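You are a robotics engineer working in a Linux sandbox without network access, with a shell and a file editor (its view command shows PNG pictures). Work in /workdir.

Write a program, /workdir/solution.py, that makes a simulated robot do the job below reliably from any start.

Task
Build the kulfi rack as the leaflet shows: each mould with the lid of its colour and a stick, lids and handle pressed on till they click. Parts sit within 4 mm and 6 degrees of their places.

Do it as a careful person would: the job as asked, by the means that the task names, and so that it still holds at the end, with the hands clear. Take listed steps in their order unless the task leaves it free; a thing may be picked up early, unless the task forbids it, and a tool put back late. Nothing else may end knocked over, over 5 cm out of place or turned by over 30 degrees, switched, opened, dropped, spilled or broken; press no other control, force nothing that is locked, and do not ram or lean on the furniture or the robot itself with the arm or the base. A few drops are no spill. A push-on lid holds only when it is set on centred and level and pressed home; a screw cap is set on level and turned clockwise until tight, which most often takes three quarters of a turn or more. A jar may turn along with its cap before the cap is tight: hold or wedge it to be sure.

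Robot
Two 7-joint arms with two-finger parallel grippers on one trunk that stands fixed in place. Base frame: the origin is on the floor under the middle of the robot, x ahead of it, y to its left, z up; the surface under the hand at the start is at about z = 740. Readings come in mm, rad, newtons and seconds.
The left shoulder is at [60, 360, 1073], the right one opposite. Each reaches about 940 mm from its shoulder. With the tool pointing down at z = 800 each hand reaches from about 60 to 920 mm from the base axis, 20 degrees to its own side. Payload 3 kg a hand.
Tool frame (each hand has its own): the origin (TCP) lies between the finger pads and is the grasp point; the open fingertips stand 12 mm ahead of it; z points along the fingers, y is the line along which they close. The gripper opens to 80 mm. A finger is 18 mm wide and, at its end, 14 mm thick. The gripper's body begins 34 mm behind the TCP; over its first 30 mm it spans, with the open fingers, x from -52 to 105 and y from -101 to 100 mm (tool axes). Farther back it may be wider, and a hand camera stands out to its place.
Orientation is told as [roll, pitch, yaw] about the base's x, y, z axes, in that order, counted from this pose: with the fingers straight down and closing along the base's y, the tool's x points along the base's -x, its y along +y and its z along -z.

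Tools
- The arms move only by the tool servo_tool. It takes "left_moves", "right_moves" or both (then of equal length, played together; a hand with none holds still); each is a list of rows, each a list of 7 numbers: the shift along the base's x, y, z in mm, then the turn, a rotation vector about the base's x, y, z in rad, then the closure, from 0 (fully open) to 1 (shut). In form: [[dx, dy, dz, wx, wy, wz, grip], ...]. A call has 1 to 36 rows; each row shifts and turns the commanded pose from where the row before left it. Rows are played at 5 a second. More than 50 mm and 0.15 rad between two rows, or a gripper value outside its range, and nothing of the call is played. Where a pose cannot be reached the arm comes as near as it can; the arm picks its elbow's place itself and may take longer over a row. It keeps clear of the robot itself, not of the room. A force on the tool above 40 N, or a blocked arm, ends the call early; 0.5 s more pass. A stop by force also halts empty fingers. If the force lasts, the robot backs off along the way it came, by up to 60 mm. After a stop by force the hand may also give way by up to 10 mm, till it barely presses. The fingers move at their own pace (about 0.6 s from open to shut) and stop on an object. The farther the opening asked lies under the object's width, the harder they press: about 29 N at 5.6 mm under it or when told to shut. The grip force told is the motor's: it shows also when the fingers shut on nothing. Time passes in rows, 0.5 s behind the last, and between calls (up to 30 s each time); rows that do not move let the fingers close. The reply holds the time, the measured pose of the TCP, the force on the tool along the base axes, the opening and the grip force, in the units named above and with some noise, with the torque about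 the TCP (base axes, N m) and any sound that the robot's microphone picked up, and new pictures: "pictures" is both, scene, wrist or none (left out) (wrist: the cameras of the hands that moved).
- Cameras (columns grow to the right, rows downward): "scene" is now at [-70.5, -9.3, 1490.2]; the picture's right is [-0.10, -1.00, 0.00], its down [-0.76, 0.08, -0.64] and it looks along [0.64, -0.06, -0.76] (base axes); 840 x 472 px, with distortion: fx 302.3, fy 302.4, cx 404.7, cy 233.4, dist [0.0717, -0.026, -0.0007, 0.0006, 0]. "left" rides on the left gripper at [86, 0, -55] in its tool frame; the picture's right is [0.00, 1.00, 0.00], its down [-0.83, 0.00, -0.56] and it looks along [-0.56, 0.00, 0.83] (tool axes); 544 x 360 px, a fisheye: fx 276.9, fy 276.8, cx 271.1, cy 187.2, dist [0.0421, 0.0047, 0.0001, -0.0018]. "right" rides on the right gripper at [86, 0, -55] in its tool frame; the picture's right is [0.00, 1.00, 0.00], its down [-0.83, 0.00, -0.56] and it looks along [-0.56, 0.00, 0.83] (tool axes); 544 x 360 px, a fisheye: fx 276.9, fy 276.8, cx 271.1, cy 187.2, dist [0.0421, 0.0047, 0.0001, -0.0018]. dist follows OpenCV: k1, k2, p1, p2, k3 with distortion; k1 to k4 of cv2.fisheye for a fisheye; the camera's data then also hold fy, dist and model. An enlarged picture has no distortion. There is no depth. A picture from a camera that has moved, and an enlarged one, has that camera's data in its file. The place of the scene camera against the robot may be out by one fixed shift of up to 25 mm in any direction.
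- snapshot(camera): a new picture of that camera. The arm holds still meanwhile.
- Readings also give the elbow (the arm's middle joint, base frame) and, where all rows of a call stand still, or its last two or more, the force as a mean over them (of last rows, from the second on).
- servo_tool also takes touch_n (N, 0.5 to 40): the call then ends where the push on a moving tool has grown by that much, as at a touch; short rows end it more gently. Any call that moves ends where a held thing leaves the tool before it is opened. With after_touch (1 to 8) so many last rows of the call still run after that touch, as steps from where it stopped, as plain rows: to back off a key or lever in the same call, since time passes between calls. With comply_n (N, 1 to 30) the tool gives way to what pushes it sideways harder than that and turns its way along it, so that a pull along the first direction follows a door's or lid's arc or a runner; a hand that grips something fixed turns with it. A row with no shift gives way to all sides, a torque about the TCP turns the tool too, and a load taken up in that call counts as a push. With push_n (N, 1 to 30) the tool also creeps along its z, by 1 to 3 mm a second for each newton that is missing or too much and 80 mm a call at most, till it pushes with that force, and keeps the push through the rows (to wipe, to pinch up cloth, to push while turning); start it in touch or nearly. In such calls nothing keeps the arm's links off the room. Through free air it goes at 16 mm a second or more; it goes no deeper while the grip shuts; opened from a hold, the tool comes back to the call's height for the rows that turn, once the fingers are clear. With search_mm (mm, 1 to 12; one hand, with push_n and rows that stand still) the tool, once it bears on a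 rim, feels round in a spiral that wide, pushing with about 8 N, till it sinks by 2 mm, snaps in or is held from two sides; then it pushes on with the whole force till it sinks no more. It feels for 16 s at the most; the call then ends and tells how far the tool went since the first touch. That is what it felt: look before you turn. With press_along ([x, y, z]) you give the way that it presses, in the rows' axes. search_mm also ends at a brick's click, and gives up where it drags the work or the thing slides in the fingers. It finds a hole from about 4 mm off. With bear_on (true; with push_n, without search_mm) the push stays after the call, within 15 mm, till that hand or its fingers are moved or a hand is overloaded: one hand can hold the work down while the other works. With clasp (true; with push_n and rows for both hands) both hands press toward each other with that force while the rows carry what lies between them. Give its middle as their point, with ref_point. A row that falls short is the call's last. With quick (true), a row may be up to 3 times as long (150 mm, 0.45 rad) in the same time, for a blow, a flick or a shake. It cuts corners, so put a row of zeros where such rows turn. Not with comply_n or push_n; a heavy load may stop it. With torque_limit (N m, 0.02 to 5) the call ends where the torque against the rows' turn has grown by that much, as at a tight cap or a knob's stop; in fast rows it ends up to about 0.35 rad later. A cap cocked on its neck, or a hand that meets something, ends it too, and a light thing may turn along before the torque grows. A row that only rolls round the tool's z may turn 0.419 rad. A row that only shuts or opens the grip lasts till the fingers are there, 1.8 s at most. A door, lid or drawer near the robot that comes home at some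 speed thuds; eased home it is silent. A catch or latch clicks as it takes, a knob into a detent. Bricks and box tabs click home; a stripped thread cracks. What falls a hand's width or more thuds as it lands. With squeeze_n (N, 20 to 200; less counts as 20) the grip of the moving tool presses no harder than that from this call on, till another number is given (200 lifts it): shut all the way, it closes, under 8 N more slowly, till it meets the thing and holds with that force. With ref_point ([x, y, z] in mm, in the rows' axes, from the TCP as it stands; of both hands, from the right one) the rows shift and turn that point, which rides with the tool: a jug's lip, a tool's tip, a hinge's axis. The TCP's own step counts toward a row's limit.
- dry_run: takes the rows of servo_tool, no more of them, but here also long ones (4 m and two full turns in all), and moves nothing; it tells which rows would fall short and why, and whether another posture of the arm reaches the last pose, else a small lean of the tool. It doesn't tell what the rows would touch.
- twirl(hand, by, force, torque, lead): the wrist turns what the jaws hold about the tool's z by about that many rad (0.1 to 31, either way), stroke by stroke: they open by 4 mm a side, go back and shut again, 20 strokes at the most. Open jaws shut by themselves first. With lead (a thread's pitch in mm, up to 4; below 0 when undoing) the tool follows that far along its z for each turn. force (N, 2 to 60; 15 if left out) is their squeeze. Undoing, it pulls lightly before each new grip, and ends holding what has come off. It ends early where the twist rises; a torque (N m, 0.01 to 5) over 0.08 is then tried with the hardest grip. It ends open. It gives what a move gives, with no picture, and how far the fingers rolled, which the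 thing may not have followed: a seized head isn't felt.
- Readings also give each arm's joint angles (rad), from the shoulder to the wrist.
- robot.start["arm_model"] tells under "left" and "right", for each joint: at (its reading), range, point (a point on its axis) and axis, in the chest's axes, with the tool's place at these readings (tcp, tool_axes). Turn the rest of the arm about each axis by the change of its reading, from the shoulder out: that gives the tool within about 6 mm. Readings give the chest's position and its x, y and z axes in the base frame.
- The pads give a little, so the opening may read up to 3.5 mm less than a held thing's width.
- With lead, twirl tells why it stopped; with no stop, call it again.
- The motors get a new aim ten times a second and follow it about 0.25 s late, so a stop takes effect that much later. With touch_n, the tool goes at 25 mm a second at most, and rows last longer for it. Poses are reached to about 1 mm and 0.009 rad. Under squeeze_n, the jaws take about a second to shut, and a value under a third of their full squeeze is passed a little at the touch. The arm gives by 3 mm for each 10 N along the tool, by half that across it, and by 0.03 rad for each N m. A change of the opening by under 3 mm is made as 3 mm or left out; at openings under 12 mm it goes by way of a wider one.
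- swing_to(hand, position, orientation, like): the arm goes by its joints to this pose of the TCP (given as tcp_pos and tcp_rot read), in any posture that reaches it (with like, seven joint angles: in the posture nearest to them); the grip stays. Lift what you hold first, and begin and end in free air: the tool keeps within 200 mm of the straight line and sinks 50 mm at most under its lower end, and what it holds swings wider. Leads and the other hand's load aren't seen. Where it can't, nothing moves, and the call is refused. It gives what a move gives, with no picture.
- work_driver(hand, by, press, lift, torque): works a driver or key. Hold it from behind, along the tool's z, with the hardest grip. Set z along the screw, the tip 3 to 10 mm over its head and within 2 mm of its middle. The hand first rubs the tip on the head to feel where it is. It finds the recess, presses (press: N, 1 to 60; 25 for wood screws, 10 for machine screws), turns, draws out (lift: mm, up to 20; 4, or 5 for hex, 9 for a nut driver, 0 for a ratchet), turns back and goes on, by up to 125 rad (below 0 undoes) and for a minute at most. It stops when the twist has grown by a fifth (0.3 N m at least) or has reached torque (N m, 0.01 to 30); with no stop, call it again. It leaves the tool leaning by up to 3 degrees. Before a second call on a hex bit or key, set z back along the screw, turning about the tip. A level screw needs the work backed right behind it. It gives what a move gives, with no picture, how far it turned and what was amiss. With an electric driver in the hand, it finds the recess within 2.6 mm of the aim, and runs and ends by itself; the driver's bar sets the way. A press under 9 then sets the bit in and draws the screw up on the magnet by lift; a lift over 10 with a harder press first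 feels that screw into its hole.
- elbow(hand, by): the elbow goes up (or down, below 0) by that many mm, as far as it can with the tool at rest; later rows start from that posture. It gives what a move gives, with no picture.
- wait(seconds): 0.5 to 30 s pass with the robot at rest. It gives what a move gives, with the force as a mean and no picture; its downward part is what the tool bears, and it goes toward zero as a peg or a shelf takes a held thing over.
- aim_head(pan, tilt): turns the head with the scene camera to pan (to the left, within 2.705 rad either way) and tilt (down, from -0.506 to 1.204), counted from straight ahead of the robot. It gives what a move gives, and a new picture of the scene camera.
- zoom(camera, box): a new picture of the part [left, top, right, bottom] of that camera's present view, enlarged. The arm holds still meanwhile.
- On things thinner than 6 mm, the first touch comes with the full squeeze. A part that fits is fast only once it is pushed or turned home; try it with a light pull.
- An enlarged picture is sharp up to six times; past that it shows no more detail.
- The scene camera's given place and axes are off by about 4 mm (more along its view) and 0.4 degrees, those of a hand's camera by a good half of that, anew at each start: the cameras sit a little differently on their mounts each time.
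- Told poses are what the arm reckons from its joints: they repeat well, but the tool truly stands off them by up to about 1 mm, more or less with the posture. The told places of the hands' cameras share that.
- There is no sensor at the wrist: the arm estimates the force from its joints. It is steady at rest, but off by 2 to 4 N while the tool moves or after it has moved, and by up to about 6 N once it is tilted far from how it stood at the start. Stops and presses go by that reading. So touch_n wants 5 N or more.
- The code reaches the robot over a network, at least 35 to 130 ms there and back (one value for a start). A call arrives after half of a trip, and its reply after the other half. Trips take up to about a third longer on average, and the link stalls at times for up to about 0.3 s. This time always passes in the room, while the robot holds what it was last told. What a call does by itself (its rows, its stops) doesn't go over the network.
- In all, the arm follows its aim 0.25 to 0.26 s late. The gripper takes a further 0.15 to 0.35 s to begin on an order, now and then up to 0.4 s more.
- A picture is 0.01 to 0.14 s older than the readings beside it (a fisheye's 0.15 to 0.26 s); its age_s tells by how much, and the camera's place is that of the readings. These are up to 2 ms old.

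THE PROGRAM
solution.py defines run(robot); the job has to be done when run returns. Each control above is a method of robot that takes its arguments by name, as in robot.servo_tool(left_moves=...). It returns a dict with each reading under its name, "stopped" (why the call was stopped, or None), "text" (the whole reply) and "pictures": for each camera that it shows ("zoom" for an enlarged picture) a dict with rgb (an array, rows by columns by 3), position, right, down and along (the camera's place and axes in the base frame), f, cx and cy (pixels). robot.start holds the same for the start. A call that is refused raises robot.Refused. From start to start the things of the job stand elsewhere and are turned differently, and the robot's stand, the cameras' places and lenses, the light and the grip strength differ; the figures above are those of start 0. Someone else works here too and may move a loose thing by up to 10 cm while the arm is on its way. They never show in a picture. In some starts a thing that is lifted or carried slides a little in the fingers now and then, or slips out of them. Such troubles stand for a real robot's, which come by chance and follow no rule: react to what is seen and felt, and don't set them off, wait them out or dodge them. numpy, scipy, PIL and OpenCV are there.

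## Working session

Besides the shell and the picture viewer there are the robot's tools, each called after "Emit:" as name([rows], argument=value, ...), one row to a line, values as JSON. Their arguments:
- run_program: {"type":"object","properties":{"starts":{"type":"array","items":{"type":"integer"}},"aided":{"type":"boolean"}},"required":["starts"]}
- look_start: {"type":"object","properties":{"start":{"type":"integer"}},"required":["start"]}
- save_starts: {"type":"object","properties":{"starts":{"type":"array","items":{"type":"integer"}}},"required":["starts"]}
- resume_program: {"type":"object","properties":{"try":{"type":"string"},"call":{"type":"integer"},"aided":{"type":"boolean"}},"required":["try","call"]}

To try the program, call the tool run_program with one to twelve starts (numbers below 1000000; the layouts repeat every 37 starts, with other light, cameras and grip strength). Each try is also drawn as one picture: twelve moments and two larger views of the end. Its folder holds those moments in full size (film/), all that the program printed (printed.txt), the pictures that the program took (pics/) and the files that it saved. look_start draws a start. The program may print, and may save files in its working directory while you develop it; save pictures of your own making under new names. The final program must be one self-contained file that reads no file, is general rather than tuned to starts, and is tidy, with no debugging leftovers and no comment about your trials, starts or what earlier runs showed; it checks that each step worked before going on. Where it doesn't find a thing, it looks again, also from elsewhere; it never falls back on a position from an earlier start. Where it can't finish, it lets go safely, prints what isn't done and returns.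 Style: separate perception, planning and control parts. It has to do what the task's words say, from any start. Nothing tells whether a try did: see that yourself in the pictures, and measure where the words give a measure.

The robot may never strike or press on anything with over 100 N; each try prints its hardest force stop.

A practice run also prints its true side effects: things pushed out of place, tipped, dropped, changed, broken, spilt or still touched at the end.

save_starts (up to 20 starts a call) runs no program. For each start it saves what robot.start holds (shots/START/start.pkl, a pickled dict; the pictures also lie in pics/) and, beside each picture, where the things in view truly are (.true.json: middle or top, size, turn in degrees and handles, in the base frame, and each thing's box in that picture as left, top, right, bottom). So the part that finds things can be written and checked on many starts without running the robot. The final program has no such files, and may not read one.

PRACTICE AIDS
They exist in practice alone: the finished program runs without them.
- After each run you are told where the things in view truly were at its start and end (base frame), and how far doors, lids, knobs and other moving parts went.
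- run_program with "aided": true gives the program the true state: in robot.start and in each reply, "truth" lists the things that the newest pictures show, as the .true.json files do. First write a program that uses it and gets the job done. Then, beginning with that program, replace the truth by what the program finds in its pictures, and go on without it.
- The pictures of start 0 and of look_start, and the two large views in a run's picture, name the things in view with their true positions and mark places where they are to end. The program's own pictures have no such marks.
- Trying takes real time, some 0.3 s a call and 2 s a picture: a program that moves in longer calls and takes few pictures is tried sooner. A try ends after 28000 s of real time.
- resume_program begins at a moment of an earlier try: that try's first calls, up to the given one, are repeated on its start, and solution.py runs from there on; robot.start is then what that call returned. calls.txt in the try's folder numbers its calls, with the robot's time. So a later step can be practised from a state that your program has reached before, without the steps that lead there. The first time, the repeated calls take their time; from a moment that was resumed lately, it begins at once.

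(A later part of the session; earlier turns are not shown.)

```bash
cd /workdir; ls; wc -l src/*.py; cat build.sh; cat src/a_geometry.py
```

```text
__pycache__
build.sh
dev
mont.py
pics
runs
shots
solution.py
src
start0
tab.py
   403 src/a_geometry.py
   303 src/b_fit.py
   261 src/c_find.py
   631 src/d_plan.py
   290 src/e_control.py
   266 src/f_watch.py
   319 src/g_job.py
  2473 total
#!/bin/bash
# ./build.sh [debug [extra files]]
cd /workdir; cat src/*.py > solution.py
if [ "$1" = debug ]; then cat dev/debug.py "${@:2}" >> solution.py; fi
python3 -m py_compile solution.py && wc -l solution.py
"""Builds the kulfi rack: posts, deck, moulds, lids, sticks and handle, in the leaflet's order.

The file has these parts: geometry (shapes of the parts and of the hand), perception (finding and
measuring parts in pictures), planning (choosing arm, grip and way), control (moving the arms),
keeping track of the things (where to look, and when) and the job itself.
Lengths are in mm and angles in rad; poses are 4 x 4 matrices.
"""
import contextlib
import copy
import functools
import heapq
import itertools
from collections import Counter
from dataclasses import dataclass, replace

import cv2
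import numpy as np
from scipy import ndimage
from scipy.optimize import least_squares
from scipy.spatial import ConvexHull, cKDTree
from scipy.spatial.transform import Rotation

# ======================================================================================
# Geometry
# ======================================================================================

TABLE = 740.0
UP = np.array([0.0, 0.0, 1.0])
DEG = np.pi / 180


def make_pose(position=(0, 0, 0), turn=(0, 0, 0)):
    """The pose with this position and this rotation vector."""
    pose = np.eye(4)
    pose[:3, :3] = Rotation.from_rotvec(turn).as_matrix()
    pose[:3, 3] = position
    return pose


def upright(x, y, z, yaw=0.0):
    return make_pose((x, y, z), (0, 0, yaw))


def shifted(pose, shift):
    return make_pose(shift) @ pose


def raised(pose, height):
    return shifted(pose, height * UP)


def facing_away(pose):
    """The pose of a symmetric long part in which its y points away from the robot."""
    return pose if pose[:2, 1] @ pose[:2, 3] > 0 else pose @ upright(0, 0, 0, np.pi)


def carry(pose, points):
    """Points given in the frame of a pose, as seen from outside."""
    return np.asarray(points, float) @ pose[:3, :3].T + pose[:3, 3]


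def inside_frame(pose, points):
    """Points given from outside, as seen in the frame of a pose."""
    return (np.asarray(points, float) - pose[:3, 3]) @ pose[:3, :3]


def yaw_of(pose):
    return np.arctan2(pose[1, 0], pose[0, 0])


def lean_of(pose):
    return np.arccos(np.clip(pose[2, 2], -1, 1))


def wrap(angle):
    return (angle + np.pi) % (2 * np.pi) - np.pi


def unit(vectors):
    return vectors / (np.linalg.norm(vectors, axis=-1, keepdims=True) + 1e-9)


def dot(first, second):
    return (first * second).sum(-1)


def spread(xs, ys, zs):
    return np.array(list(itertools.product(xs, ys, zs)), float)


def circle(radius, z, spacing, centre=(0, 0)):
    """Points and tangents round a level circle."""
    a = np.linspace(0, 2 * np.pi, max(14, int(2 * np.pi * radius / spacing)), endpoint=False)
    points = np.c_[centre[0] + radius * np.cos(a), centre[1] + radius * np.sin(a), a * 0 + z]
    return points, np.c_[-np.sin(a), np.cos(a), a * 0]


def segment(start, end, spacing):
    """Points and tangents along a straight line, without its ends."""
    start, along = np.asarray(start, float), np.subtract(end, start)
    count = max(2, int(np.linalg.norm(along) / spacing))
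    steps = (np.arange(count)[:, None] + 0.5) / count
    return start + steps * along, np.tile(unit(along), (count, 1))


class Lathe:
    """A solid of revolution. Wall and bore are lists of (z, radius); rims show as edges."""

    def __init__(self, wall, rims=(), bore=None, at=(0, 0, 0), turn=(0, 0, 0), outline=True):
        self.wall, self.rims, self.outline = np.array(wall, float), rims, outline
        self.bore = None if bore is None else np.array(bore, float)
        self.pose = make_pose(at, turn)

    def curves(self, eye, spacing):
        found = [circle(r, z, spacing) for z, r in self.rims]
        bearing, distance = np.arctan2(eye[1], eye[0]), np.hypot(eye[0], eye[1]) + 1e-6
        for (z0, r0), (z1, r1) in zip(self.wall, self.wall[1:]):
            if not self.outline or z1 - z0 < 4:
                continue
            cosine = (r0 + (r1 - r0) * (eye[2] - z0) / (z1 - z0)) / distance
            if abs(cosine) < 0.95:
                for a in bearing + np.array([-1, 1]) * np.arccos(cosine):
                    c, s = np.cos(a), np.sin(a)
                    found.append(segment((r0 * c, r0 * s, z0), (r1 * c, r1 * s, z1), spacing))
        return found

    def contains(self, points):
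        radius, z = np.hypot(points[..., 0], points[..., 1]), points[..., 2]
        within = (z > self.wall[0, 0] + 0.1) & (z < self.wall[-1, 0] - 0.1)
        within &= radius < np.interp(z, *self.wall.T) - 0.1
        if self.bore is not None:
            within &= radius > np.interp(z, *self.bore.T) + 0.1
        return within

    def balls(self):
        low, high = self.wall[0, 0], self.wall[-1, 0]
        levels = np.linspace(low + 1, high - 1, int((high - low) / 9) + 2)
        found = []
        for z, r in zip(levels, np.interp(levels, *self.wall.T)):
            if r < 5:
                found.append([[0, 0, z, r]])
            else:
                ring = circle(r - 1, z, 9)[0][::1 if r > 10 else 2]
                found.append(np.c_[ring, np.ones(len(ring))])
        return np.vstack(found)


class Plate:
    """A flat box from z = 0 up. Holes are (x, radius) along its middle line."""

    def __init__(self, size, corner=0, holes=(), at=(0, 0, 0), turn=(0, 0, 0), underside=True):
        self.half, self.top = np.array(size[:2]) / 2, size[2]
        self.levels = (0, self.top) if underside else (self.top,)
        self.corner, self.holes, self.pose = corner, holes, make_pose(at, turn)

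    def curves(self, eye, spacing):
        (a, b), c = self.half, self.corner
        found = []
        for z in self.levels:
            found += [circle(r, z, spacing, (x, 0)) for x, r in self.holes]
            for s in (-1, 1):
                found.append(segment((c - a, s * b, z), (a - c, s * b, z), 2 * spacing))
                found.append(segment((s * a, c - b, z), (s * a, b - c, z), spacing))
        return found

    def contains(self, points):
        x, y, z = np.moveaxis(points, -1, 0)
        within = (abs(x) < self.half[0] - 0.1) & (abs(y) < self.half[1] - 0.1)
        within &= (z > 0.1) & (z < self.top - 0.1)
        for centre, radius in self.holes:
            within &= np.hypot(x - centre, y) > radius + 0.1
        return within

    def balls(self):
        spacing = np.clip(self.half[1] / 8, 9, 30)
        x, y = np.meshgrid(*[np.linspace(-h, h, int(2 * h / spacing) + 2) for h in self.half])
        top = np.c_[x.ravel(), y.ravel(), np.full(x.size, self.top - 0.5)]
        return np.c_[top, np.full(x.size, 0.5)][self.contains(top * (0.99, 0.99, 1))]


class Shape:
    """A part made of solids. Its edges are sampled at the given spacing."""

    def __init__(self, solids, spacing):
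        self.solids, self.spacing = solids, spacing
        clouds = [(solid.pose, solid.balls()) for solid in solids]
        self.balls = np.vstack([np.c_[carry(pose, b[:, :3]), b[:, 3]] for pose, b in clouds])
        self.middle = (self.balls[:, :3].min(0) + self.balls[:, :3].max(0)) / 2
        self.radius = np.linalg.norm(self.balls[:, :3] - self.middle, axis=1).max() + 5
        self.round = len(solids) == 1 and isinstance(solids[0], Lathe)

    def edges(self, eye):
        """Points and tangents of the edges as seen from the eye, hidden ones included."""
        points, tangents = [], []
        for solid in self.solids:
            for along, tangent in solid.curves(inside_frame(solid.pose, eye), self.spacing):
                points.append(carry(solid.pose, along))
                tangents.append(tangent @ solid.pose[:3, :3].T)
        return np.vstack(points), np.vstack(tangents)

    def contains(self, points):
        return np.any([s.contains(inside_frame(s.pose, points)) for s in self.solids], axis=0)


PIN_PLACES = (-122.0, 122.0)
MOULD_PLACES = {"orange": -81.0, "green": -27.0, "pink": 27.0, "purple": 81.0}
POST_STANDS = spread((-36, 36), [0], [8])
STICK_STANDS = spread((-54, -18, 18, 54), [40], [8])
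DECK_STAND, HANDLE_STAND = (0, 0, 20), (0, 45.5, 9)
BAR_HEIGHT = 103.5
LEAFLET_LEAN = 29 * DEG

BASE = Shape(
    [Plate((275.7, 83.8, 9), corner=14, at=(0, 0, 0.8))]
    + [Lathe([(10, 11), (26.2, 11)], [(26.2, 11), (26.2, 7.8), (24.5, 6.4)], at=(x, 0, 0),
             bore=[(24.5, 6.4), (26.2, 7.8)]) for x in PIN_PLACES], 2.5)
POST = Shape([Lathe([(0, 4.8), (1.5, 6), (17, 6), (17.01, 8.9), (48.2, 8.9), (48.21, 4), (64, 4),
                     (68, 1.5)], [(1.2, 5.7), (17, 8.9), (48.2, 8.9)])], 1.5)
DECK = Shape([Plate((272.3, 54, 4.7), at=(0, 0, 0.3), holes=[(x, 4.8) for x in PIN_PLACES]
                    + [(x, 19.5) for x in MOULD_PLACES.values()])], 3)
MOULD = Shape([Lathe(
    [(0, 14.2), (58.2, 18.9), (58.3, 19.55), (75.1, 21), (75.2, 20.3), (85.2, 21.05)],
    [(0.7, 14.25), (58.3, 19.55), (75.1, 21), (85.2, 21.05), (85.2, 20.15), (77.7, 20.1)],
    bore=[(77.2, -1), (77.3, 20.15), (85.2, 20.15)])], 2.5)
LID = Shape([Lathe([(0, 24), (11, 24), (11.01, 7.5), (19, 7.5)],
                   [(0, 24), (11, 24), (19, 7.5), (17, 3)], bore=[(17, 3), (19, 5)])], 2)
STICK = Shape([Lathe([(0, 2.5), (125, 2.5)], [(0, 2.5), (125, 2.5)])], 3)
HANDLE = Shape(
    [Lathe([(0, 8.9), (22, 8.9), (22.01, 3), (92, 3)], [(0, 8.9), (22, 8.9)], at=(x, 0, 0))
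     for x in PIN_PLACES]
    + [Lathe([(0, 7.8), (42, 7.8), (45, 5.8), (45.01, 3), (115, 3)], [(45, 5.8), (45, 3.05)],
             at=(0, 0, BAR_HEIGHT), turn=(0, side * np.pi / 2, 0)) for side in (-1, 1)], 2.5)
HOLDER = Shape(
    [Plate((150, 76, 8), corner=8, at=(0, 19, 0))]
    + [Lathe([(0, 8), (35, 8)], [(35, 8)], at=stand) for stand in STICK_STANDS]
    + [Lathe([(0, 10), (10, 10)], [(10, 10)], at=stand) for stand in POST_STANDS], 3)
TRAY = Shape(
    [Plate((278, 90, 8), corner=6, at=(0, 18, 0))]
    + [Plate((8, 58, 12), at=(x, 1, 8)) for x in (-54, 54)]
    + [Lathe([(8, 4), (21, 4)], [(21, 4)], at=(x, HANDLE_STAND[1], 0)) for x in PIN_PLACES], 3)
LEAFLET = Shape([Plate((420, 300, 8), turn=(np.pi / 2 - LEAFLET_LEAN, 0, 0), underside=False,
                       at=carry(make_pose(turn=(-LEAFLET_LEAN, 0, 0)), (0, 8, 150)))], 8)
LEAFLET_PROP = Shape([Plate((420, 265, 2), at=(0, 165, 131), turn=(-1.43, 0, 0))], 50)


@dataclass(eq=False)
class Thing:
    """Something on the table, with the pose where it was last seen.

    The carrier is the thing that it sits in. If it is missing, lost_at tells where to look first.
    """
    name: str
    shape: Shape
    pose: np.ndarray
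    colour: str = ""
    carrier: "Thing" = None
    lost_at: np.ndarray = None

    @property
    def middle(self):
        return carry(self.pose, self.shape.middle)

    @property
    def points(self):
        return carry(self.pose, self.shape.balls[:, :3])

    @property
    def lost(self):
        return self.lost_at is not None or (self.carrier is not None and self.carrier.lost)

    @property
    def is_loose(self):
        """Whether it stands by itself and belongs to what may be moved."""
        return self.carrier is None and self.shape not in (TRAY, LEAFLET, LEAFLET_PROP)

    def miss(self):
        """Takes note that it is not where it was; what it sits in may have been moved."""
        for thing in filter(None, (self, self.carrier)):
            thing.lost_at = thing.middle

    def is_at(self, pose):
        """Whether this pose is its own, as nearly as a picture tells."""
        off = carry(pose, self.shape.middle) - self.middle
        axes = abs(dot(pose[:3, :3].T, self.pose[:3, :3].T))[[2] if self.shape.round else [0, 2]]
        return np.hypot(*off[:2]) < 7.5 and abs(off[2]) < 4.5 and axes.min() > np.cos(6 * DEG)

    def balls(self):
        return np.c_[self.points, self.shape.balls[:, 3]]

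    def contains(self, points):
        near = np.linalg.norm(points - self.middle, axis=-1) < self.shape.radius
        near[near] = self.shape.contains(inside_frame(self.pose, points[near]))
        return near


class World:
    """The things on the table, the part of it that belongs to the job, and the wall behind it.

    The wall's pose has its z pointing into the room.
    """

    def __init__(self):
        self.things = []
        self.borders = None
        self.wall = make_pose((0, 0, -1000))

    def add(self, *fields, **more):
        self.things.append(Thing(*fields, **more))
        return self.things[-1]

    def all_of(self, shape, colour=""):
        return [thing for thing in self.things if thing.shape is shape and thing.colour == colour]

    def others(self, *left_out):
        return [thing for thing in self.things if thing not in left_out]

    def riders(self, carrier):
        return [thing for thing in self.things if thing.carrier is carrier]

    def blockers(self, *left_out):
        """The things that may hide something from a camera."""
        return [thing for thing in self.others(*left_out)
                if not thing.lost and thing.shape is not LEAFLET_PROP]

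    def loose_near(self, places, *left_out):
        return [thing for thing in self.others(*left_out) if thing.is_loose
                and np.linalg.norm((thing.middle - places)[:, :2], axis=1).min() < 110]

    def assembly(self, carrier):
        """A thing and all that sits in it, as one thing."""
        if not self.riders(carrier):
            return carrier
        solids = list(carrier.shape.solids)
        for rider in self.riders(carrier):
            for solid in map(copy.copy, rider.shape.solids if rider.lost_at is None else ()):
                solid.pose = np.linalg.inv(carrier.pose) @ rider.pose @ solid.pose
                solids.append(solid)
        return replace(carrier, shape=Shape(solids, carrier.shape.spacing))

    def move(self, thing, pose):
        """Takes note of where a thing was seen; what sits in it goes along."""
        for rider in self.riders(thing):
            rider.pose = pose @ np.linalg.inv(thing.pose) @ rider.pose
        thing.pose, thing.lost_at = pose, None

    def shift(self, by):
        for thing in self.things:
            thing.pose = shifted(thing.pose, by)
        self.borders[:, 2] -= self.borders[:, :2] @ by[:2]
        self.wall = shifted(self.wall, by)

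    def mark_out(self):
        """Takes the ground that the job's things stand on as the place where it may work."""
        points = np.vstack([thing.points for thing in self.blockers()])
        self.borders = ConvexHull(points[points[:, 2] < TABLE + 30, :2]).equations

    def overhang(self, points):
        """How far each point lies outside that place."""
        return (points[..., :2] @ self.borders[:, :2].T + self.borders[:, 2]).max(-1)

    def grid(self, centre, spacing):
        """Points all over that place and round it, the nearest to the centre first."""
        steps = spacing * np.arange(-5, 6)
        points = spread(steps, steps, [0]) + centre
        points = points[self.overhang(points) < 0.7 * spacing]
        return points[np.argsort(np.linalg.norm(points - centre, axis=1))]


# The hand as boxes in the tool frame, each given by two corners.
HAND_BODY = np.array([
    [(-22, -102, -104), (22, 102, -35)], [(-32, -50, -104), (32, 50, -60)],
    [(-53, -18, -86), (-20, 18, -44)], [(20, -18, -90), (111, 18, -46)],
    [(-30, -88, -145), (30, 88, -104)], [(-48, -48, -290), (48, 48, -104)]], float)


def finger_boxes(gap):
    inner = gap / 2
    one = np.array([[(-9, inner, -8), (9, inner + 15, 12)],
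                    [(-10, inner + 1, -36), (10, inner + 26, -8)]])
    other = one.copy()
    other[:, :, 1] = -one[:, ::-1, 1]
    return np.vstack([one, other])


def box_distance(boxes, points):
    """Distance of each point from the nearest box; below zero inside."""
    over = abs(points[..., None, :] - boxes.mean(1)) - (boxes[:, 1] - boxes[:, 0]) / 2
    return (np.linalg.norm(np.maximum(over, 0), axis=-1) + np.minimum(over.max(-1), 0)).min(-1)


@dataclass
class Fingers:
    """The fingers of a hand, as something that hides parts from a camera."""
    pose: np.ndarray
    gap: float

    def contains(self, points):
        near = np.linalg.norm(points - self.pose[:3, 3], axis=-1) < 80
        local = inside_frame(self.pose, points[near])
        near[near] = box_distance(finger_boxes(self.gap), local) < 0
        return near
```

```bash
cd /workdir; cat src/d_plan.py
```

```text
# ======================================================================================
# Planning: what an arm can reach, and where it may go
# ======================================================================================

SIDES = {"left": 1, "right": -1}
FINGERS_DOWN = np.diag([-1.0, 1, -1, 1])
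UPPER_ARM, FOREARM, WRIST_OFFSET, WRIST_TO_TCP = 326.6, 392.8, 88.0, 207.0
FOREARM_KINK = 12 * DEG
HAND_CAMERA = (86, 0, -55)
MEETING = (470, 0, 1150)    # where one hand gives a part to the other
SWEEP = 65      # length of the straight way by which a hand comes to a part and leaves it


def shoulder_of(side):
    return np.array([60.0, 360.0 * SIDES[side], 1073.0])


def excess(*terms):
    """The sum of the squares of those terms that are above zero."""
    return (np.maximum(terms, 0) ** 2).sum(0)


def posture(side, tools):
    """Rough posture of an arm, elbow up: flange, wrist, elbow and the wrist's three angles."""
    shoulder, axis, across = shoulder_of(side), tools[..., :3, 2], tools[..., :3, 0]
    flange = tools[..., :3, 3] - WRIST_TO_TCP * axis
    inward = shoulder + 150 * UP - flange
    back = unit(inward - dot(inward, axis)[..., None] * axis)
    wrist = flange + WRIST_OFFSET * back
    span, along = np.linalg.norm(wrist - shoulder, axis=-1, keepdims=True), unit(wrist - shoulder)
    ahead = np.clip((span ** 2 + UPPER_ARM ** 2 - FOREARM ** 2) / (2 * span), -300, UPPER_ARM)
    normal = unit(np.cross(UP, along))
    aside = np.sqrt(UPPER_ARM ** 2 - ahead ** 2)
    elbow = shoulder + ahead * along + aside * np.cross(along, normal)
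    line = unit(wrist - elbow)
    forearm = np.cos(FOREARM_KINK) * line + np.sin(FOREARM_KINK) * np.cross(normal, line)
    twist = np.arccos(np.clip(dot(np.cross(axis, back), normal), -1, 1))
    bend = np.arctan2(-dot(forearm, back), dot(forearm, axis))
    roll = np.arctan2(-dot(np.cross(back, across), axis), dot(back, across))
    return flange, wrist, elbow, (twist, bend, wrap(roll + 45 * DEG * SIDES[side]))


def heading(side, tools):
    """The tool's turn about the vertical, counted so that the wrist needs no full turn."""
    offset = tools[..., :3, 3] - shoulder_of(side)
    near = np.arctan2(offset[..., 1], offset[..., 0]) - 45 * DEG * SIDES[side]
    near += posture(side, tools)[3][2]
    turn = np.arctan2(-tools[..., 1, 0] - tools[..., 0, 1], tools[..., 1, 1] - tools[..., 0, 0])
    return near + wrap(turn - near)


def strain(side, tools):
    """How awkward tool poses are for an arm; infinite where they are out of reach."""
    flange, wrist, _, angles = posture(side, tools)
    twist, bend, roll = np.array(angles) / DEG
    axis, offset = tools[..., :3, 2], wrist - shoulder_of(side)
    span, outward = np.linalg.norm(offset, axis=-1), unit(offset * (1, 1, 0))
    tilt = np.arccos(np.clip(-axis[..., 2], -1, 1)) / DEG
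    cost = excess((span - 650) / 22, (320 - dot(offset, outward)) / 30, (twist - 90) / 25,
                  -bend / 10, (abs(roll) - 125) / 20, abs(roll) / 170, tilt / 35,
                  abs(dot(axis, np.cross(UP, outward))) / 0.45, -dot(axis, outward) / 0.4,
                  (100 - SIDES[side] * tools[..., 1, 3]) / 170)
    within = (span > 230) & (span < UPPER_ARM + FOREARM - 1) & (tilt < 95)
    within &= np.linalg.norm(flange - shoulder_of(side) * (1, -1, 1), axis=-1) > 190
    return np.where(within & (twist < 150) & (bend > -25) & (abs(roll) < 158), cost, np.inf)


def between(side, start, goal, shares):
    """Poses on the way from start to goal: straight, but not too close by the shoulder."""
    ends = []
    for pose in (start, goal):
        turn = heading(side, pose)
        tilt = Rotation.from_matrix((upright(0, 0, 0, -turn) @ pose @ FINGERS_DOWN)[:3, :3])
        ends.append(np.r_[pose[:3, 3] - shoulder_of(side), turn, tilt.as_rotvec()])
    rows = ends[0] + np.asarray(shares)[:, None] * (ends[1] - ends[0])
    least = np.interp(shares, (0, 1), [min(np.hypot(*end[:2]), 380) for end in ends])
    rows[:, :2] *= np.maximum(least / np.hypot(*rows[:, :2].T), 1)[:, None]
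    poses = np.tile(np.eye(4), (len(rows), 1, 1))
    turns = Rotation.from_rotvec(rows[:, 3:4] * UP) * Rotation.from_rotvec(rows[:, 4:])
    poses[:, :3, :3], poses[:, :3, 3] = turns.as_matrix(), rows[:, :3] + shoulder_of(side)
    return poses @ FINGERS_DOWN


def in_steps(side, start, goal, length, turn, gently=False):
    """The way from start to goal in steps of at most this length and this turn."""
    fine = np.linspace(0, 1, 41)
    poses = between(side, start, goal, fine)
    lengths = np.linalg.norm(np.diff(poses[:, :3, 3], axis=0), axis=1)
    turns = Rotation.from_matrix(poses[1:, :3, :3] @ poses[:-1, :3, :3].transpose(0, 2, 1))
    efforts = np.r_[0, np.cumsum(np.maximum(lengths / length, turns.magnitude() / turn))]
    shares = np.linspace(0, 1, int(efforts[-1] * (np.pi / 2 if gently else 1)) + 2)[1:]
    if gently:
        shares = (1 - np.cos(np.pi * shares)) / 2
    return list(between(side, start, goal, np.interp(shares * efforts[-1], efforts, fine)))


def plane_gaps(tool, opening, plane=ON_TABLE):
    """How far the nearest corner of the fingers, and of the rest of the hand, is from a plane."""
    tool = np.linalg.inv(plane) @ tool
    return [(carry(tool, boxes.mean(1))[:, 2]
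             - (boxes[:, 1] - boxes[:, 0]) / 2 @ abs(tool[2, :3])).min()
            for boxes in (finger_boxes(opening), HAND_BODY)]


class Obstacles:
    """What a hand has to keep clear of: the wall, and the things as a cloud of small balls."""

    def __init__(self, world, *left_out):
        things, self.wall = world.others(*left_out), world.wall
        self.balls = np.vstack([thing.balls() for thing in things] + [[0, 0, 0, 0]])
        self.tree = cKDTree(self.balls[:, :3])
        self.unsure = any(thing.lost for thing in things)

    def hand_gaps(self, tool, opening, way=None):
        """Least distance of the fingers and of the hand's body, also as they leave by a way."""
        balls = self.balls[self.tree.query_ball_point(carry(tool, (0, 0, -110)), 260)]
        if way is not None:
            ahead = balls[(balls[:, :3] - tool[:3, 3]) @ way > 20]
            balls = np.vstack([balls] + [ahead - np.r_[gone * way, 0] for gone in (18, 40, SWEEP)])
        local = inside_frame(tool, balls[:, :3])
        close = (abs(local - (28, 0, -140)) < (105, 125, 175)).all(1)
        to_wall = np.minimum(plane_gaps(tool, opening, self.wall), 40)
        return [np.min(box_distance(boxes, local[close]) - balls[close, 3], initial=most)
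                for boxes, most in zip((finger_boxes(opening), HAND_BODY), to_wall)]

    def gaps(self, points):
        """How far each point is from the nearest thing or from the wall."""
        return np.minimum(self.tree.query(points)[0], inside_frame(self.wall, points)[..., 2])

    def arm_gap(self, side, tool):
        flange, wrist, elbow, _ = posture(side, tool)
        hinge = 75 * unit(np.cross(tool[:3, 2], wrist - flange))
        spine = np.vstack([flange, wrist + hinge, wrist - hinge, np.linspace(wrist, elbow, 8)])
        return min(self.gaps(spine).min(), spine[:, 2].min() - TABLE) - 56

    def crowding(self, side, tool, opening, way):
        """How tight it is for a hand that comes and leaves by this way; infinite if too tight."""
        fingers, body = self.hand_gaps(tool, opening, way)
        low, arm = plane_gaps(tool, opening)[1], self.arm_gap(side, tool)
        if fingers < 1 or body < 2.5 or low < 8 or arm < 0:
            return np.inf
        return excess((14 - fingers) / 4.5, (16 - body) / 4.5, (45 - low) / 18, (55 - arm) / 12)

    def let_pass(self, side, tool, opening, load):
        """Whether the hand may travel here. The load is a thing posed in the tool's frame."""
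        lowest, headroom = plane_gaps(tool, opening)[0], 95
        if load is not None:
            balls = replace(load, pose=tool @ load.pose).balls()
            lowest, headroom = min(lowest, balls[:, 2].min() - TABLE), 50
            if np.min(self.gaps(balls[:, :3]) - balls[:, 3]) < 16:
                return False
        return (lowest > (150 if self.unsure else headroom)
                and min(self.hand_gaps(tool, opening)) > 14 and self.arm_gap(side, tool) > 17)


def plan_route(side, start, goal, obstacles, opening, load=None):
    """Corner poses of the lowest clear way: straight up, across and straight down."""
    for level in np.arange(min(start[2, 3], goal[2, 3]), 1200, 15):
        rise, fall = [raised(pose, max(level - pose[2, 3], 0)) for pose in (start, goal)]
        way = [rise, *in_steps(side, rise, fall, 15, 0.12)]
        if all(obstacles.let_pass(side, tool, opening, load) for tool in way):
            break
    return [rise, fall, goal]


def first(count, plans):
    return itertools.islice(plans, count)


def by_cost(plan):
    return plan.cost


def best_first(candidates, work_out):
    """Yields plans by rising cost. Each candidate begins with a cost that its plan can't beat."""
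    ready = []
    for candidate in sorted(candidates, key=lambda candidate: candidate[0]):
        if candidate[0] == np.inf:
            break
        while ready and ready[0].cost <= candidate[0]:
            yield ready.pop(0)
        plan = work_out(*candidate)
        if plan is not None and plan.cost < np.inf:
            ready = sorted([*ready, plan], key=by_cost)
    yield from ready


@dataclass
class Lookout:
    cost: float
    side: str
    tool: np.ndarray


def plan_lookouts(point, sides, obstacles, blockers, eyes, opening, load):
    """Poses from which a hand's camera sees a point from another side than these eyes did.

    The sides are the arms that may go, each with a cost of its own.
    """
    def work_out(cost, side, tool):
        sight_line = np.linspace(carry(tool, HAND_CAMERA), point + 25 * UP, 100)
        if any(thing.contains(sight_line).any() for thing in blockers):
            cost += 40
        if obstacles.let_pass(side, tool, opening, load):
            return Lookout(cost + obstacles.crowding(side, tool, opening, UP), side, tool)
        return None

    used = np.array([np.arctan2(eye[1] - point[1], eye[0] - point[0]) for eye in eyes])
    yaws = [yaw for yaw in np.arange(0, 360, 20) * DEG
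            if all(abs(wrap(yaw + np.pi - used)) > 50 * DEG)]
    stands = [(back / 25 + (height - 235) / 20,
               upright(*point[:2], TABLE + height, yaw) @ FINGERS_DOWN @ make_pose((back, 0, 0)))
              for yaw, back, height in itertools.product(yaws, (40, 115, 190), (235, 310))]
    return best_first([(cost + sides[side] + strain(side, tool), side, tool)
                       for side in sides for cost, tool in stands], work_out)


# ======================================================================================
# Planning: how a part is taken and set down
# ======================================================================================

@dataclass(eq=False)
class Grip:
    """A way to hold a part: the tool's pose and the line that the pads press on, in its frame."""
    pose: np.ndarray
    line: np.ndarray
    width: float        # between the closed fingers
    opening: float      # between the fingers as they come and leave
    slants: bool        # whether they may come and leave along their length
    cost: float = 0.0

    def bite(self, pose):
        """How much of the line lies well inside the pads if the tool has this pose."""
        x, _, z = inside_frame(pose, self.line).T
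        return np.clip(np.minimum(9 - abs(x), 10 - abs(z - 2)) / 4, 0, 1).sum()


def grips_on(shape, frame, line, width, opening, pitches, rolls=(0,), shallow=0, slants=False):
    """The grips about a frame that leave the hand's body clear of the part itself.

    Slanting fingers stop short of the frame's origin by up to the shallow length.
    """
    line = np.linspace(*line, int(np.linalg.norm(np.subtract(*line))) + 1)
    grips = []
    for pitch, roll in itertools.product(np.radians(pitches), np.radians(rolls)):
        pose = (frame @ make_pose(turn=(roll, 0, 0)) @ make_pose(turn=(0, pitch, 0))
                @ FINGERS_DOWN @ make_pose((0, 0, -shallow * abs(np.sin(pitch)))))
        gaps = box_distance(HAND_BODY, inside_frame(pose, shape.balls[:, :3])) - shape.balls[:, 3]
        if gaps.min() > 3:
            grips.append(Grip(pose, line, width, opening, slants))
    return grips


def grips_on_axis(shape, height, low, high, width, opening, steepest=91, shallow=0):
    return grips_on(shape, upright(0, 0, height), [(0, 0, low), (0, 0, high)], width, opening,
                    np.arange(-steepest, steepest + 1, 7), shallow=shallow)


def spins(step):
    return np.array([upright(0, 0, 0, turn * DEG) for turn in np.arange(0, 360, step)])


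@dataclass(eq=False)
class Kind:
    """How a kind of part is taken and put in."""
    shape: Shape
    grips: list
    spins: np.ndarray       # the turns that leave the part as it is
    rests: list             # the stances in which it may be put aside
    depth: float            # by which it goes into its seat
    hover: float            # height over its seat from which both are looked at
    slack: float = 3.0      # by which it may stand high before it is pressed
    snaps: bool = False


STICK_WIDTH = 4.9
BAR = [(-40, 0, BAR_HEIGHT), (40, 0, BAR_HEIGHT)]
SOCKET = [(PIN_PLACES[1], 0, 1), (PIN_PLACES[1], 0, 21)]

POSTS = Kind(POST, grips_on_axis(POST, 40, 17, 47, 18, 36), spins(7.5),
             [POST_STANDING, POST_LYING], depth=16, hover=45)
DECKS = Kind(
    DECK,
    [replace(grip, cost=abs(x) / 3) for x in (0, -54, 54)
     for grip in grips_on(DECK, upright(x, 0, 4, np.pi / 2), [(x, 0, 0), (x, 0, 5)], 14.3, 30,
                          np.arange(-35, 36, 3.5), slants=True)],
    spins(180), [DECK_FLAT], depth=18, hover=50)
MOULDS = Kind(MOULD, grips_on_axis(MOULD, 74, 60, 85, 41, 62, shallow=8), spins(7.5),
              [MOULD_STANDING, MOULD_LYING], depth=53, hover=85)
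LIDS = Kind(LID, grips_on_axis(LID, 6, 0, 11, 47, 64, steepest=175), spins(7.5),
            [LID_FLAT, LID_ON_EDGE], depth=8, hover=50, slack=4, snaps=True)
STICKS = Kind(STICK, grips_on_axis(STICK, 117, 0, 125, STICK_WIDTH, 22),
              np.vstack([spins(7.5), spins(7.5) @ make_pose((0, 0, 125), (np.pi, 0, 0))]),
              [STICK_LYING], depth=91, hover=125)
HANDLES = Kind(
    HANDLE,
    grips_on(HANDLE, upright(0, 0, BAR_HEIGHT), BAR, 15.3, 36, (-14, -7, 0, 7, 14), (-24, 24))
    + grips_on(HANDLE, upright(0, 0, BAR_HEIGHT), BAR, 15.3, 30, (-14, 0, 14),
               (-90, -82, -68, -54, -40, 40, 54, 68, 82, 90))
    + [grip for turn in (-np.pi / 2, np.pi / 2)
       for grip in grips_on(HANDLE, upright(PIN_PLACES[1], 0, 12, turn), SOCKET, 17.6, 34,
                            (-105, -90, -75, 75, 90, 105))],
    spins(180), [HANDLE_STANDING, HANDLE_LYING], depth=14, hover=45, slack=7, snaps=True)
KINDS = {kind.shape: kind for kind in (POSTS, DECKS, MOULDS, LIDS, STICKS, HANDLES)}


@dataclass
class Reach:
    """A tool pose at a part, the way by which the open hand leaves, and the part's spin."""
< truncated lines 310-329 >
... 2, 1]) > 0.08] = np.inf
    sight = unit(tools[:, :3, :3] @ HAND_CAMERA + 40 * UP)
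    return costs + excess((0.5 - sight[:, 2]) / 0.17), tools


def reach_for(side, grip, obstacles, cost, tool, spin):
    """The reach at this tool pose, by the less crowded of the ways that are open to it."""
    along = -tool[:3, 2]
    ways = [along] if abs(tool[2, 1]) > 0.45 else [UP, along][:1 + grip.slants]
    costs = [cost + obstacles.crowding(side, tool, grip.opening, way) + 3 * (way is not UP)
             for way in ways]
    return Reach(min(costs), tool, ways[np.argmin(costs)], spin)


def plan_picks(side, kind, grip, pose, obstacles):
    """The reaches that take a part with this grip, the fingers clear of what it rests on."""
    def work_out(cost, tool, spin):
        rise = unit(UP - tool[2, 1] * tool[:3, 1])
        lack = (0.5 if grip.width < 20 else 1.5) - plane_gaps(tool, grip.opening)[0]
        for height in max(lack, 0) / max(rise[2], 0.3) + np.arange(0, 9, 2):
            lifted = shifted(tool, height * rise)
            if obstacles.hand_gaps(lifted, grip.opening)[0] > 2:
                break
        bite = grip.bite(np.linalg.inv(pose @ spin) @ lifted)
        if bite < 0.6:
            return None
        return reach_for(side, grip, obstacles, cost + excess((7 - bite) / 1.7), lifted, spin)

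    return best_first(zip(*spun_tools(side, kind, pose, grip.pose), kind.spins), work_out)


def plan_placings(side, kind, grip, hold, start, goal, obstacles):
    """The reaches that bring a part, held so, to its goal from this pose of the tool."""
    def work_out(cost, tool, spin):
        on_the_way = between(side, raised(start, 80), raised(tool, 60), (0.25, 0.5, 0.75))
        cost += min(strain(side, on_the_way).max(), 60) / 3
        return reach_for(side, grip, obstacles, cost, tool, spin)

    costs, tools = spun_tools(side, kind, goal, np.linalg.inv(hold))
    costs += abs(heading(side, tools) - heading(side, start))
    return best_first(zip(costs, tools, kind.spins), work_out)


@dataclass
class Transfer:
    """A way to take a thing, and to bring it to a goal: its seat, or a place to put it aside."""
    cost: float
    thing: Thing
    side: str
    grip: Grip
    pick: Reach
    goal: np.ndarray = None
    place: Reach = None
    aside: bool = False

    @property
    def hold(self):
        return np.linalg.inv(self.pick.tool) @ self.thing.pose @ self.pick.spin


class Pickup:
    """Plans what can be done with a thing where it is. Grips that failed before cost more."""

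    def __init__(self, thing, obstacles, failures):
        self.thing, self.kind = thing, KINDS[thing.shape]
        self.obstacles, self.failures = obstacles, failures
        self.taking = functools.cache(self._taking)
        self.options = [(grip.cost + self.least_strain(side, grip, thing.pose), side, grip)
                        for side in SIDES for grip in self.kind.grips]

    def least_strain(self, side, grip, pose):
        return spun_tools(side, self.kind, pose, grip.pose)[0].min()

    def _taking(self, side, grip):
        pick = next(plan_picks(side, self.kind, grip, self.thing.pose, self.obstacles), None)
        more = grip.cost + 8 * self.failures[self.thing, side, grip]
        return pick and Transfer(pick.cost + more, self.thing, side, grip, pick)

    def takings(self):
        """The ways to take the thing, with no goal yet, the best first."""
        return best_first(self.options, lambda _, side, grip: self.taking(side, grip))

    def transfers(self, goal, onward=0.0):
        """The transfers to a goal, the best first. A mere rest has the cost of going onward."""
        def work_out(_, side, grip):
            plan = self.taking(side, grip)
            place = plan and next(plan_placings(side, self.kind, grip, plan.hold, plan.pick.tool,
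                                                goal, self.obstacles), None)
            return place and replace(plan, cost=onward + plan.cost + place.cost, goal=goal,
                                     place=place, aside=onward > 0)

        return best_first([(onward + cost + self.least_strain(side, grip, goal), side, grip)
                           for cost, side, grip in self.options if cost < np.inf], work_out)

    def detours(self, world, goal):
        """The transfers to rests from which the goal can be reached, the best first."""
        rests = []
        for pose in rest_poses(world, self.thing, goal, self.obstacles) * any(self.takings()):
            onward = Pickup(replace(self.thing, pose=pose), self.obstacles, Counter())
            rests += [(plan.cost + 15, pose) for plan in first(1, onward.transfers(goal))]
        rests.sort(key=lambda rest: rest[0])
        return heapq.merge(*[self.transfers(pose, cost) for cost, pose in rests[:24]], key=by_cost)


def free_places(world, thing, turned, goal, obstacles):
    """A few poses, turned as given, in which a thing has room on the table near its goal."""
    steps = np.arange(-450, 451, 18)
    places = spread(goal[0, 3] + steps, goal[1, 3] + steps, [0])
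    places = places[world.overhang(places) < 0]
    outline = carry(turned, thing.shape.balls[:, :3])
    points = places[:, None] + outline[::max(1, len(outline) // 40)]
    room = obstacles.gaps(points).min(1)
    merit = np.minimum(room, 90) - 0.1 * np.linalg.norm((places - goal[:3, 3])[:, :2], axis=1)
    merit[(room < 16) | (world.overhang(points).max(1) > 15)] = -np.inf
    for _ in range(4):
        best = merit.argmax()
        if merit[best] > -np.inf:
            yield shifted(turned, places[best])
        merit[np.linalg.norm(places - places[best], axis=1) < 110] = -np.inf


def rest_poses(world, thing, goal, obstacles):
    """Poses in which a thing can be put aside on the table."""
    return [pose for stance in KINDS[thing.shape].rests
            for yaw in yaw_of(goal) + np.arange(0, stance.turn or 0.1, 30 * DEG)
            for pose in free_places(world, thing, upright(0, 0, 0, yaw) @ stance.rest, goal,
                                    obstacles)]


def plan_handovers(giver, taker, hold):
    """Poses of both tools in which an overturned lid passes from one hand to the other.

    Each comes with the taker's grip. The fingers of the two hands close across each other.
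    """
    tips = np.array([make_pose(MEETING, (SIDES[giver] * tip * DEG, 0, 0))
                     for tip in range(70, 111, 10)])
    lids = (tips[:, None] @ spins(15)).reshape(-1, 4, 4)
    gives, closing = lids @ np.linalg.inv(hold), np.arctan2(hold[1, 1], hold[1, 0])
    options = []
    for grip, turn in itertools.product(LIDS.grips, (0, np.pi)):
        if grip.pose[2, 2] < -np.cos(20 * DEG):
            takes = lids @ upright(0, 0, 0, closing + turn) @ grip.pose
            costs = strain(giver, gives) + strain(taker, takes)
            options += zip(costs, gives, takes, itertools.repeat(grip))
    options.sort(key=lambda option: option[0])
    return [option[1:] for option in options if option[0] < np.inf]


# ======================================================================================
# Planning: raking a part out of a tight place, with a stick
# ======================================================================================

CELL = 2.5          # of the maps of the table
RUN_UP = 12         # how far from a part the rake comes down
RAKE_LEANS = [make_pose(turn=lean * DEG * np.array([np.cos(a), np.sin(a), 0]))
              for lean in (0, 15, 28, 40) for a in np.arange(0, 360 if lean else 1, 45) * DEG]


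def discs_of(thing):
    """A round part as seen from above: the centres and the radii of a row of discs."""
    wall = thing.shape.solids[0].wall
    radius, length = wall[:, 1].max(), wall[-1, 0]
    if abs(thing.pose[2, 2]) > 0.7:
        return thing.middle[None], np.array([radius])
    levels = np.linspace(0.7 * radius, length - 0.7 * radius, 11)
    return carry(thing.pose, spread([0], [0], levels)), np.interp(levels, *wall.T)


class Floor:
    """Maps of the table round a part: what stops it, and how far it is to a roomy place."""

    def __init__(self, world, thing):
        steps = CELL * np.arange(-160, 161)
        self.corner = thing.middle[:2] + steps[0]
        places = spread(steps, steps, [0]).reshape(len(steps), -1, 3) + thing.middle * (1, 1, 0)
        others, balls = world.others(thing), thing.balls()
        self.level = max((balls[:, 2] - balls[:, 3]).min(), TABLE)
        to_wall, overhang = inside_frame(world.wall, places)[..., 2], world.overhang(places)
        taken = (to_wall < 0) | (overhang > 60)
        for other, level in itertools.product(others, np.linspace(self.level + 2.5,
                                                                  balls[:, 2].max(), 3)):
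            taken |= other.contains(places + level * UP)
        self.clearance = CELL * (ndimage.distance_transform_edt(~taken) - 0.5
                                 - (ndimage.distance_transform_edt(taken) - 1) * taken)

        points = np.vstack([other.points for other in others])
        room = cKDTree(points[points[:, 2] > TABLE + 40, :2]).query(places[..., :2])[0]
        room = np.min([room, to_wall, 50 - overhang, self.clearance + 75], axis=0)
        span = np.min([np.linalg.norm((places - shoulder_of(side))[..., :2], axis=-1)
                       for side in SIDES], axis=0)
        self.distance = 4 * np.maximum(125 - room, 0) + 2 * np.maximum(span - 680, 0)
        toll = 10 * CELL * (self.clearance < discs_of(thing)[1].min() - 3)
        lengths = CELL * np.hypot(*np.mgrid[-1:2, -1:2])
        for _ in steps[::2]:
            nearby = ndimage.grey_erosion(self.distance, structure=-lengths)
            self.distance = np.minimum(self.distance, nearby + toll)

    def read(self, chart, points):
        cells = np.moveaxis(points[..., :2] - self.corner, -1, 0) / CELL
        return ndimage.map_coordinates(chart, cells, order=1, mode="nearest")


@dataclass
class Stroke:
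    """A push on a part: where the rake meets it, which way and how far, and how it moves the part.

    The rake's pose is that of its tip, set down before the run-up.
    """
    cost: float
    contact: np.ndarray
    way: np.ndarray
    length: float
    motion: np.ndarray
    rake: np.ndarray = None


def pushes_on(thing):
    """Points at which to push a round part, each with the inward normal there."""
    centres, radii = discs_of(thing)
    if len(centres) == 1:
        return [(centres[0] - radii[0] * way, way) for way in spins(15)[:, :3, 0]]
    ends = carry(thing.pose, spread([0], [0], thing.shape.solids[0].wall[[0, -1], 0]))
    along = unit((ends[1] - ends[0]) * (1, 1, 0))
    return [(ends[0], along), (ends[1], -along)] + [
        (centres[n] - radii[n] * way, way)
        for n in (1, 5, 9) for way in (np.cross(UP, along), np.cross(along, UP))]


def follow_push(floor, thing, contact, normal, skew):
    """The best stroke that pushes a part so. The part swings about the rake and along walls."""
    centres, radii = discs_of(thing)
    way = carry(upright(0, 0, 0, skew), normal)
    lever = (contact - centres.mean(0)) * (1, 1, 0)
    inertia = lever @ lever + centres[:, :2].var(0).sum() + radii.mean() ** 2 / 2
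    least = np.minimum(radii - 2, floor.read(floor.clearance, centres) - 0.5)
    least[least < radii - 7] = -np.inf
    before, turn, strokes = floor.read(floor.distance, centres).mean(), 0.0, []
    for length in range(5, 91, 5):
        if floor.read(floor.clearance, contact[None] + (length - 2.5) * way) < 2:
            break
        turn += 5 * np.cross(carry(upright(0, 0, 0, turn), lever), way)[2] / inertia
        for swing in np.array([0, 1, -1, 2, -2, 3.5, -3.5, 5, -5]) * DEG:
            motion = upright(*(contact + length * way), turn + swing) @ make_pose(-contact)
            if all(floor.read(floor.clearance, carry(motion, centres)) > least):
                break
        else:
            break
        turn += swing
        if abs(skew - turn) > 35 * DEG:
            break
        gain = before - floor.read(floor.distance, carry(motion, centres)).mean()
        cost = 0.15 * length + 25 * abs(skew) + 15 * abs(turn) - gain
        strokes.append(Stroke(cost, contact, way, length, motion))
    return min(strokes, key=by_cost, default=None)


def tip_of(hold):
    """The pose of a held stick's far end in the tool's frame, with z along the stick."""
    return hold if hold[2, 2] < 0 else hold @ make_pose((0, 0, 125), (np.pi, 0, 0))


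def plan_raking(side, hold, stroke, floor, obstacles, blockers):
    """Yields the stroke with poses of the rake that keep it and the hand clear, the best first."""
    def work_out(cost, rake):
        for length in (0, stroke.length / 2, stroke.length + RUN_UP):
            tool = shifted(rake, length * stroke.way) @ to_tool
            cost += obstacles.crowding(side, tool, STICK_WIDTH, UP) / 3
            if cost == np.inf:
                return None
        sight_line = np.linspace(carry(rake @ to_tool, HAND_CAMERA) + 20 * UP, stroke.contact, 60)
        cost += 12 * any(thing.contains(sight_line).any() for thing in blockers)
        return replace(stroke, cost=stroke.cost + cost, rake=rake)

    to_tool, candidates = np.linalg.inv(tip_of(hold)), []
    height, run = stroke.contact[2] - floor.level, np.arange(0, stroke.length + RUN_UP, 4)
    sweep = np.vstack([run[:, None] * stroke.way, spread([0], [0], range(0, 160, 8)),
                       spread([0], [0], range(0, 160, 8)) + run[-1] * stroke.way])
    for lean in RAKE_LEANS:
        slope = lean[:3, 2] / lean[2, 2]
        tip = stroke.contact - height * slope - (RUN_UP + height * abs(slope @ stroke.way)) * stroke.way
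        shaft = carry(shifted(lean, tip), spread([0], [0], range(16, 110, 6)))
        if (floor.read(floor.clearance, tip + run[:, None] * stroke.way).min() > 2
                and obstacles.gaps(shaft[:, None] + sweep).min() > 6):
            rakes = shifted(lean, tip) @ spins(15)
            strains = [strain(side, shifted(rakes, shift) @ to_tool)
                       for shift in (0 * UP, 120 * UP, run[-1] * stroke.way)]
            candidates += zip(np.max(strains, axis=0) + (lean_of(lean) / 0.25) ** 2, rakes)
    return best_first(candidates, work_out)


def plan_strokes(world, thing, side, rake):
    """Yields the strokes that take a part nearer to a roomy place, the best first.

    The rake is a stick, posed in the frame of the tool that holds it.
    """
    floor = Floor(world, thing)
    obstacles, blockers = Obstacles(world, thing, rake), world.blockers(thing, rake)
    strokes = [follow_push(floor, thing, contact, normal, skew * DEG)
               for contact, normal in pushes_on(thing) for skew in (-20, -10, 0, 10, 20)]
    return best_first(
        [(stroke.cost, stroke) for stroke in strokes if stroke and stroke.cost < 0],
        lambda _, stroke: next(plan_raking(side, rake.pose, stroke, floor, obstacles, blockers),
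                               None))
```

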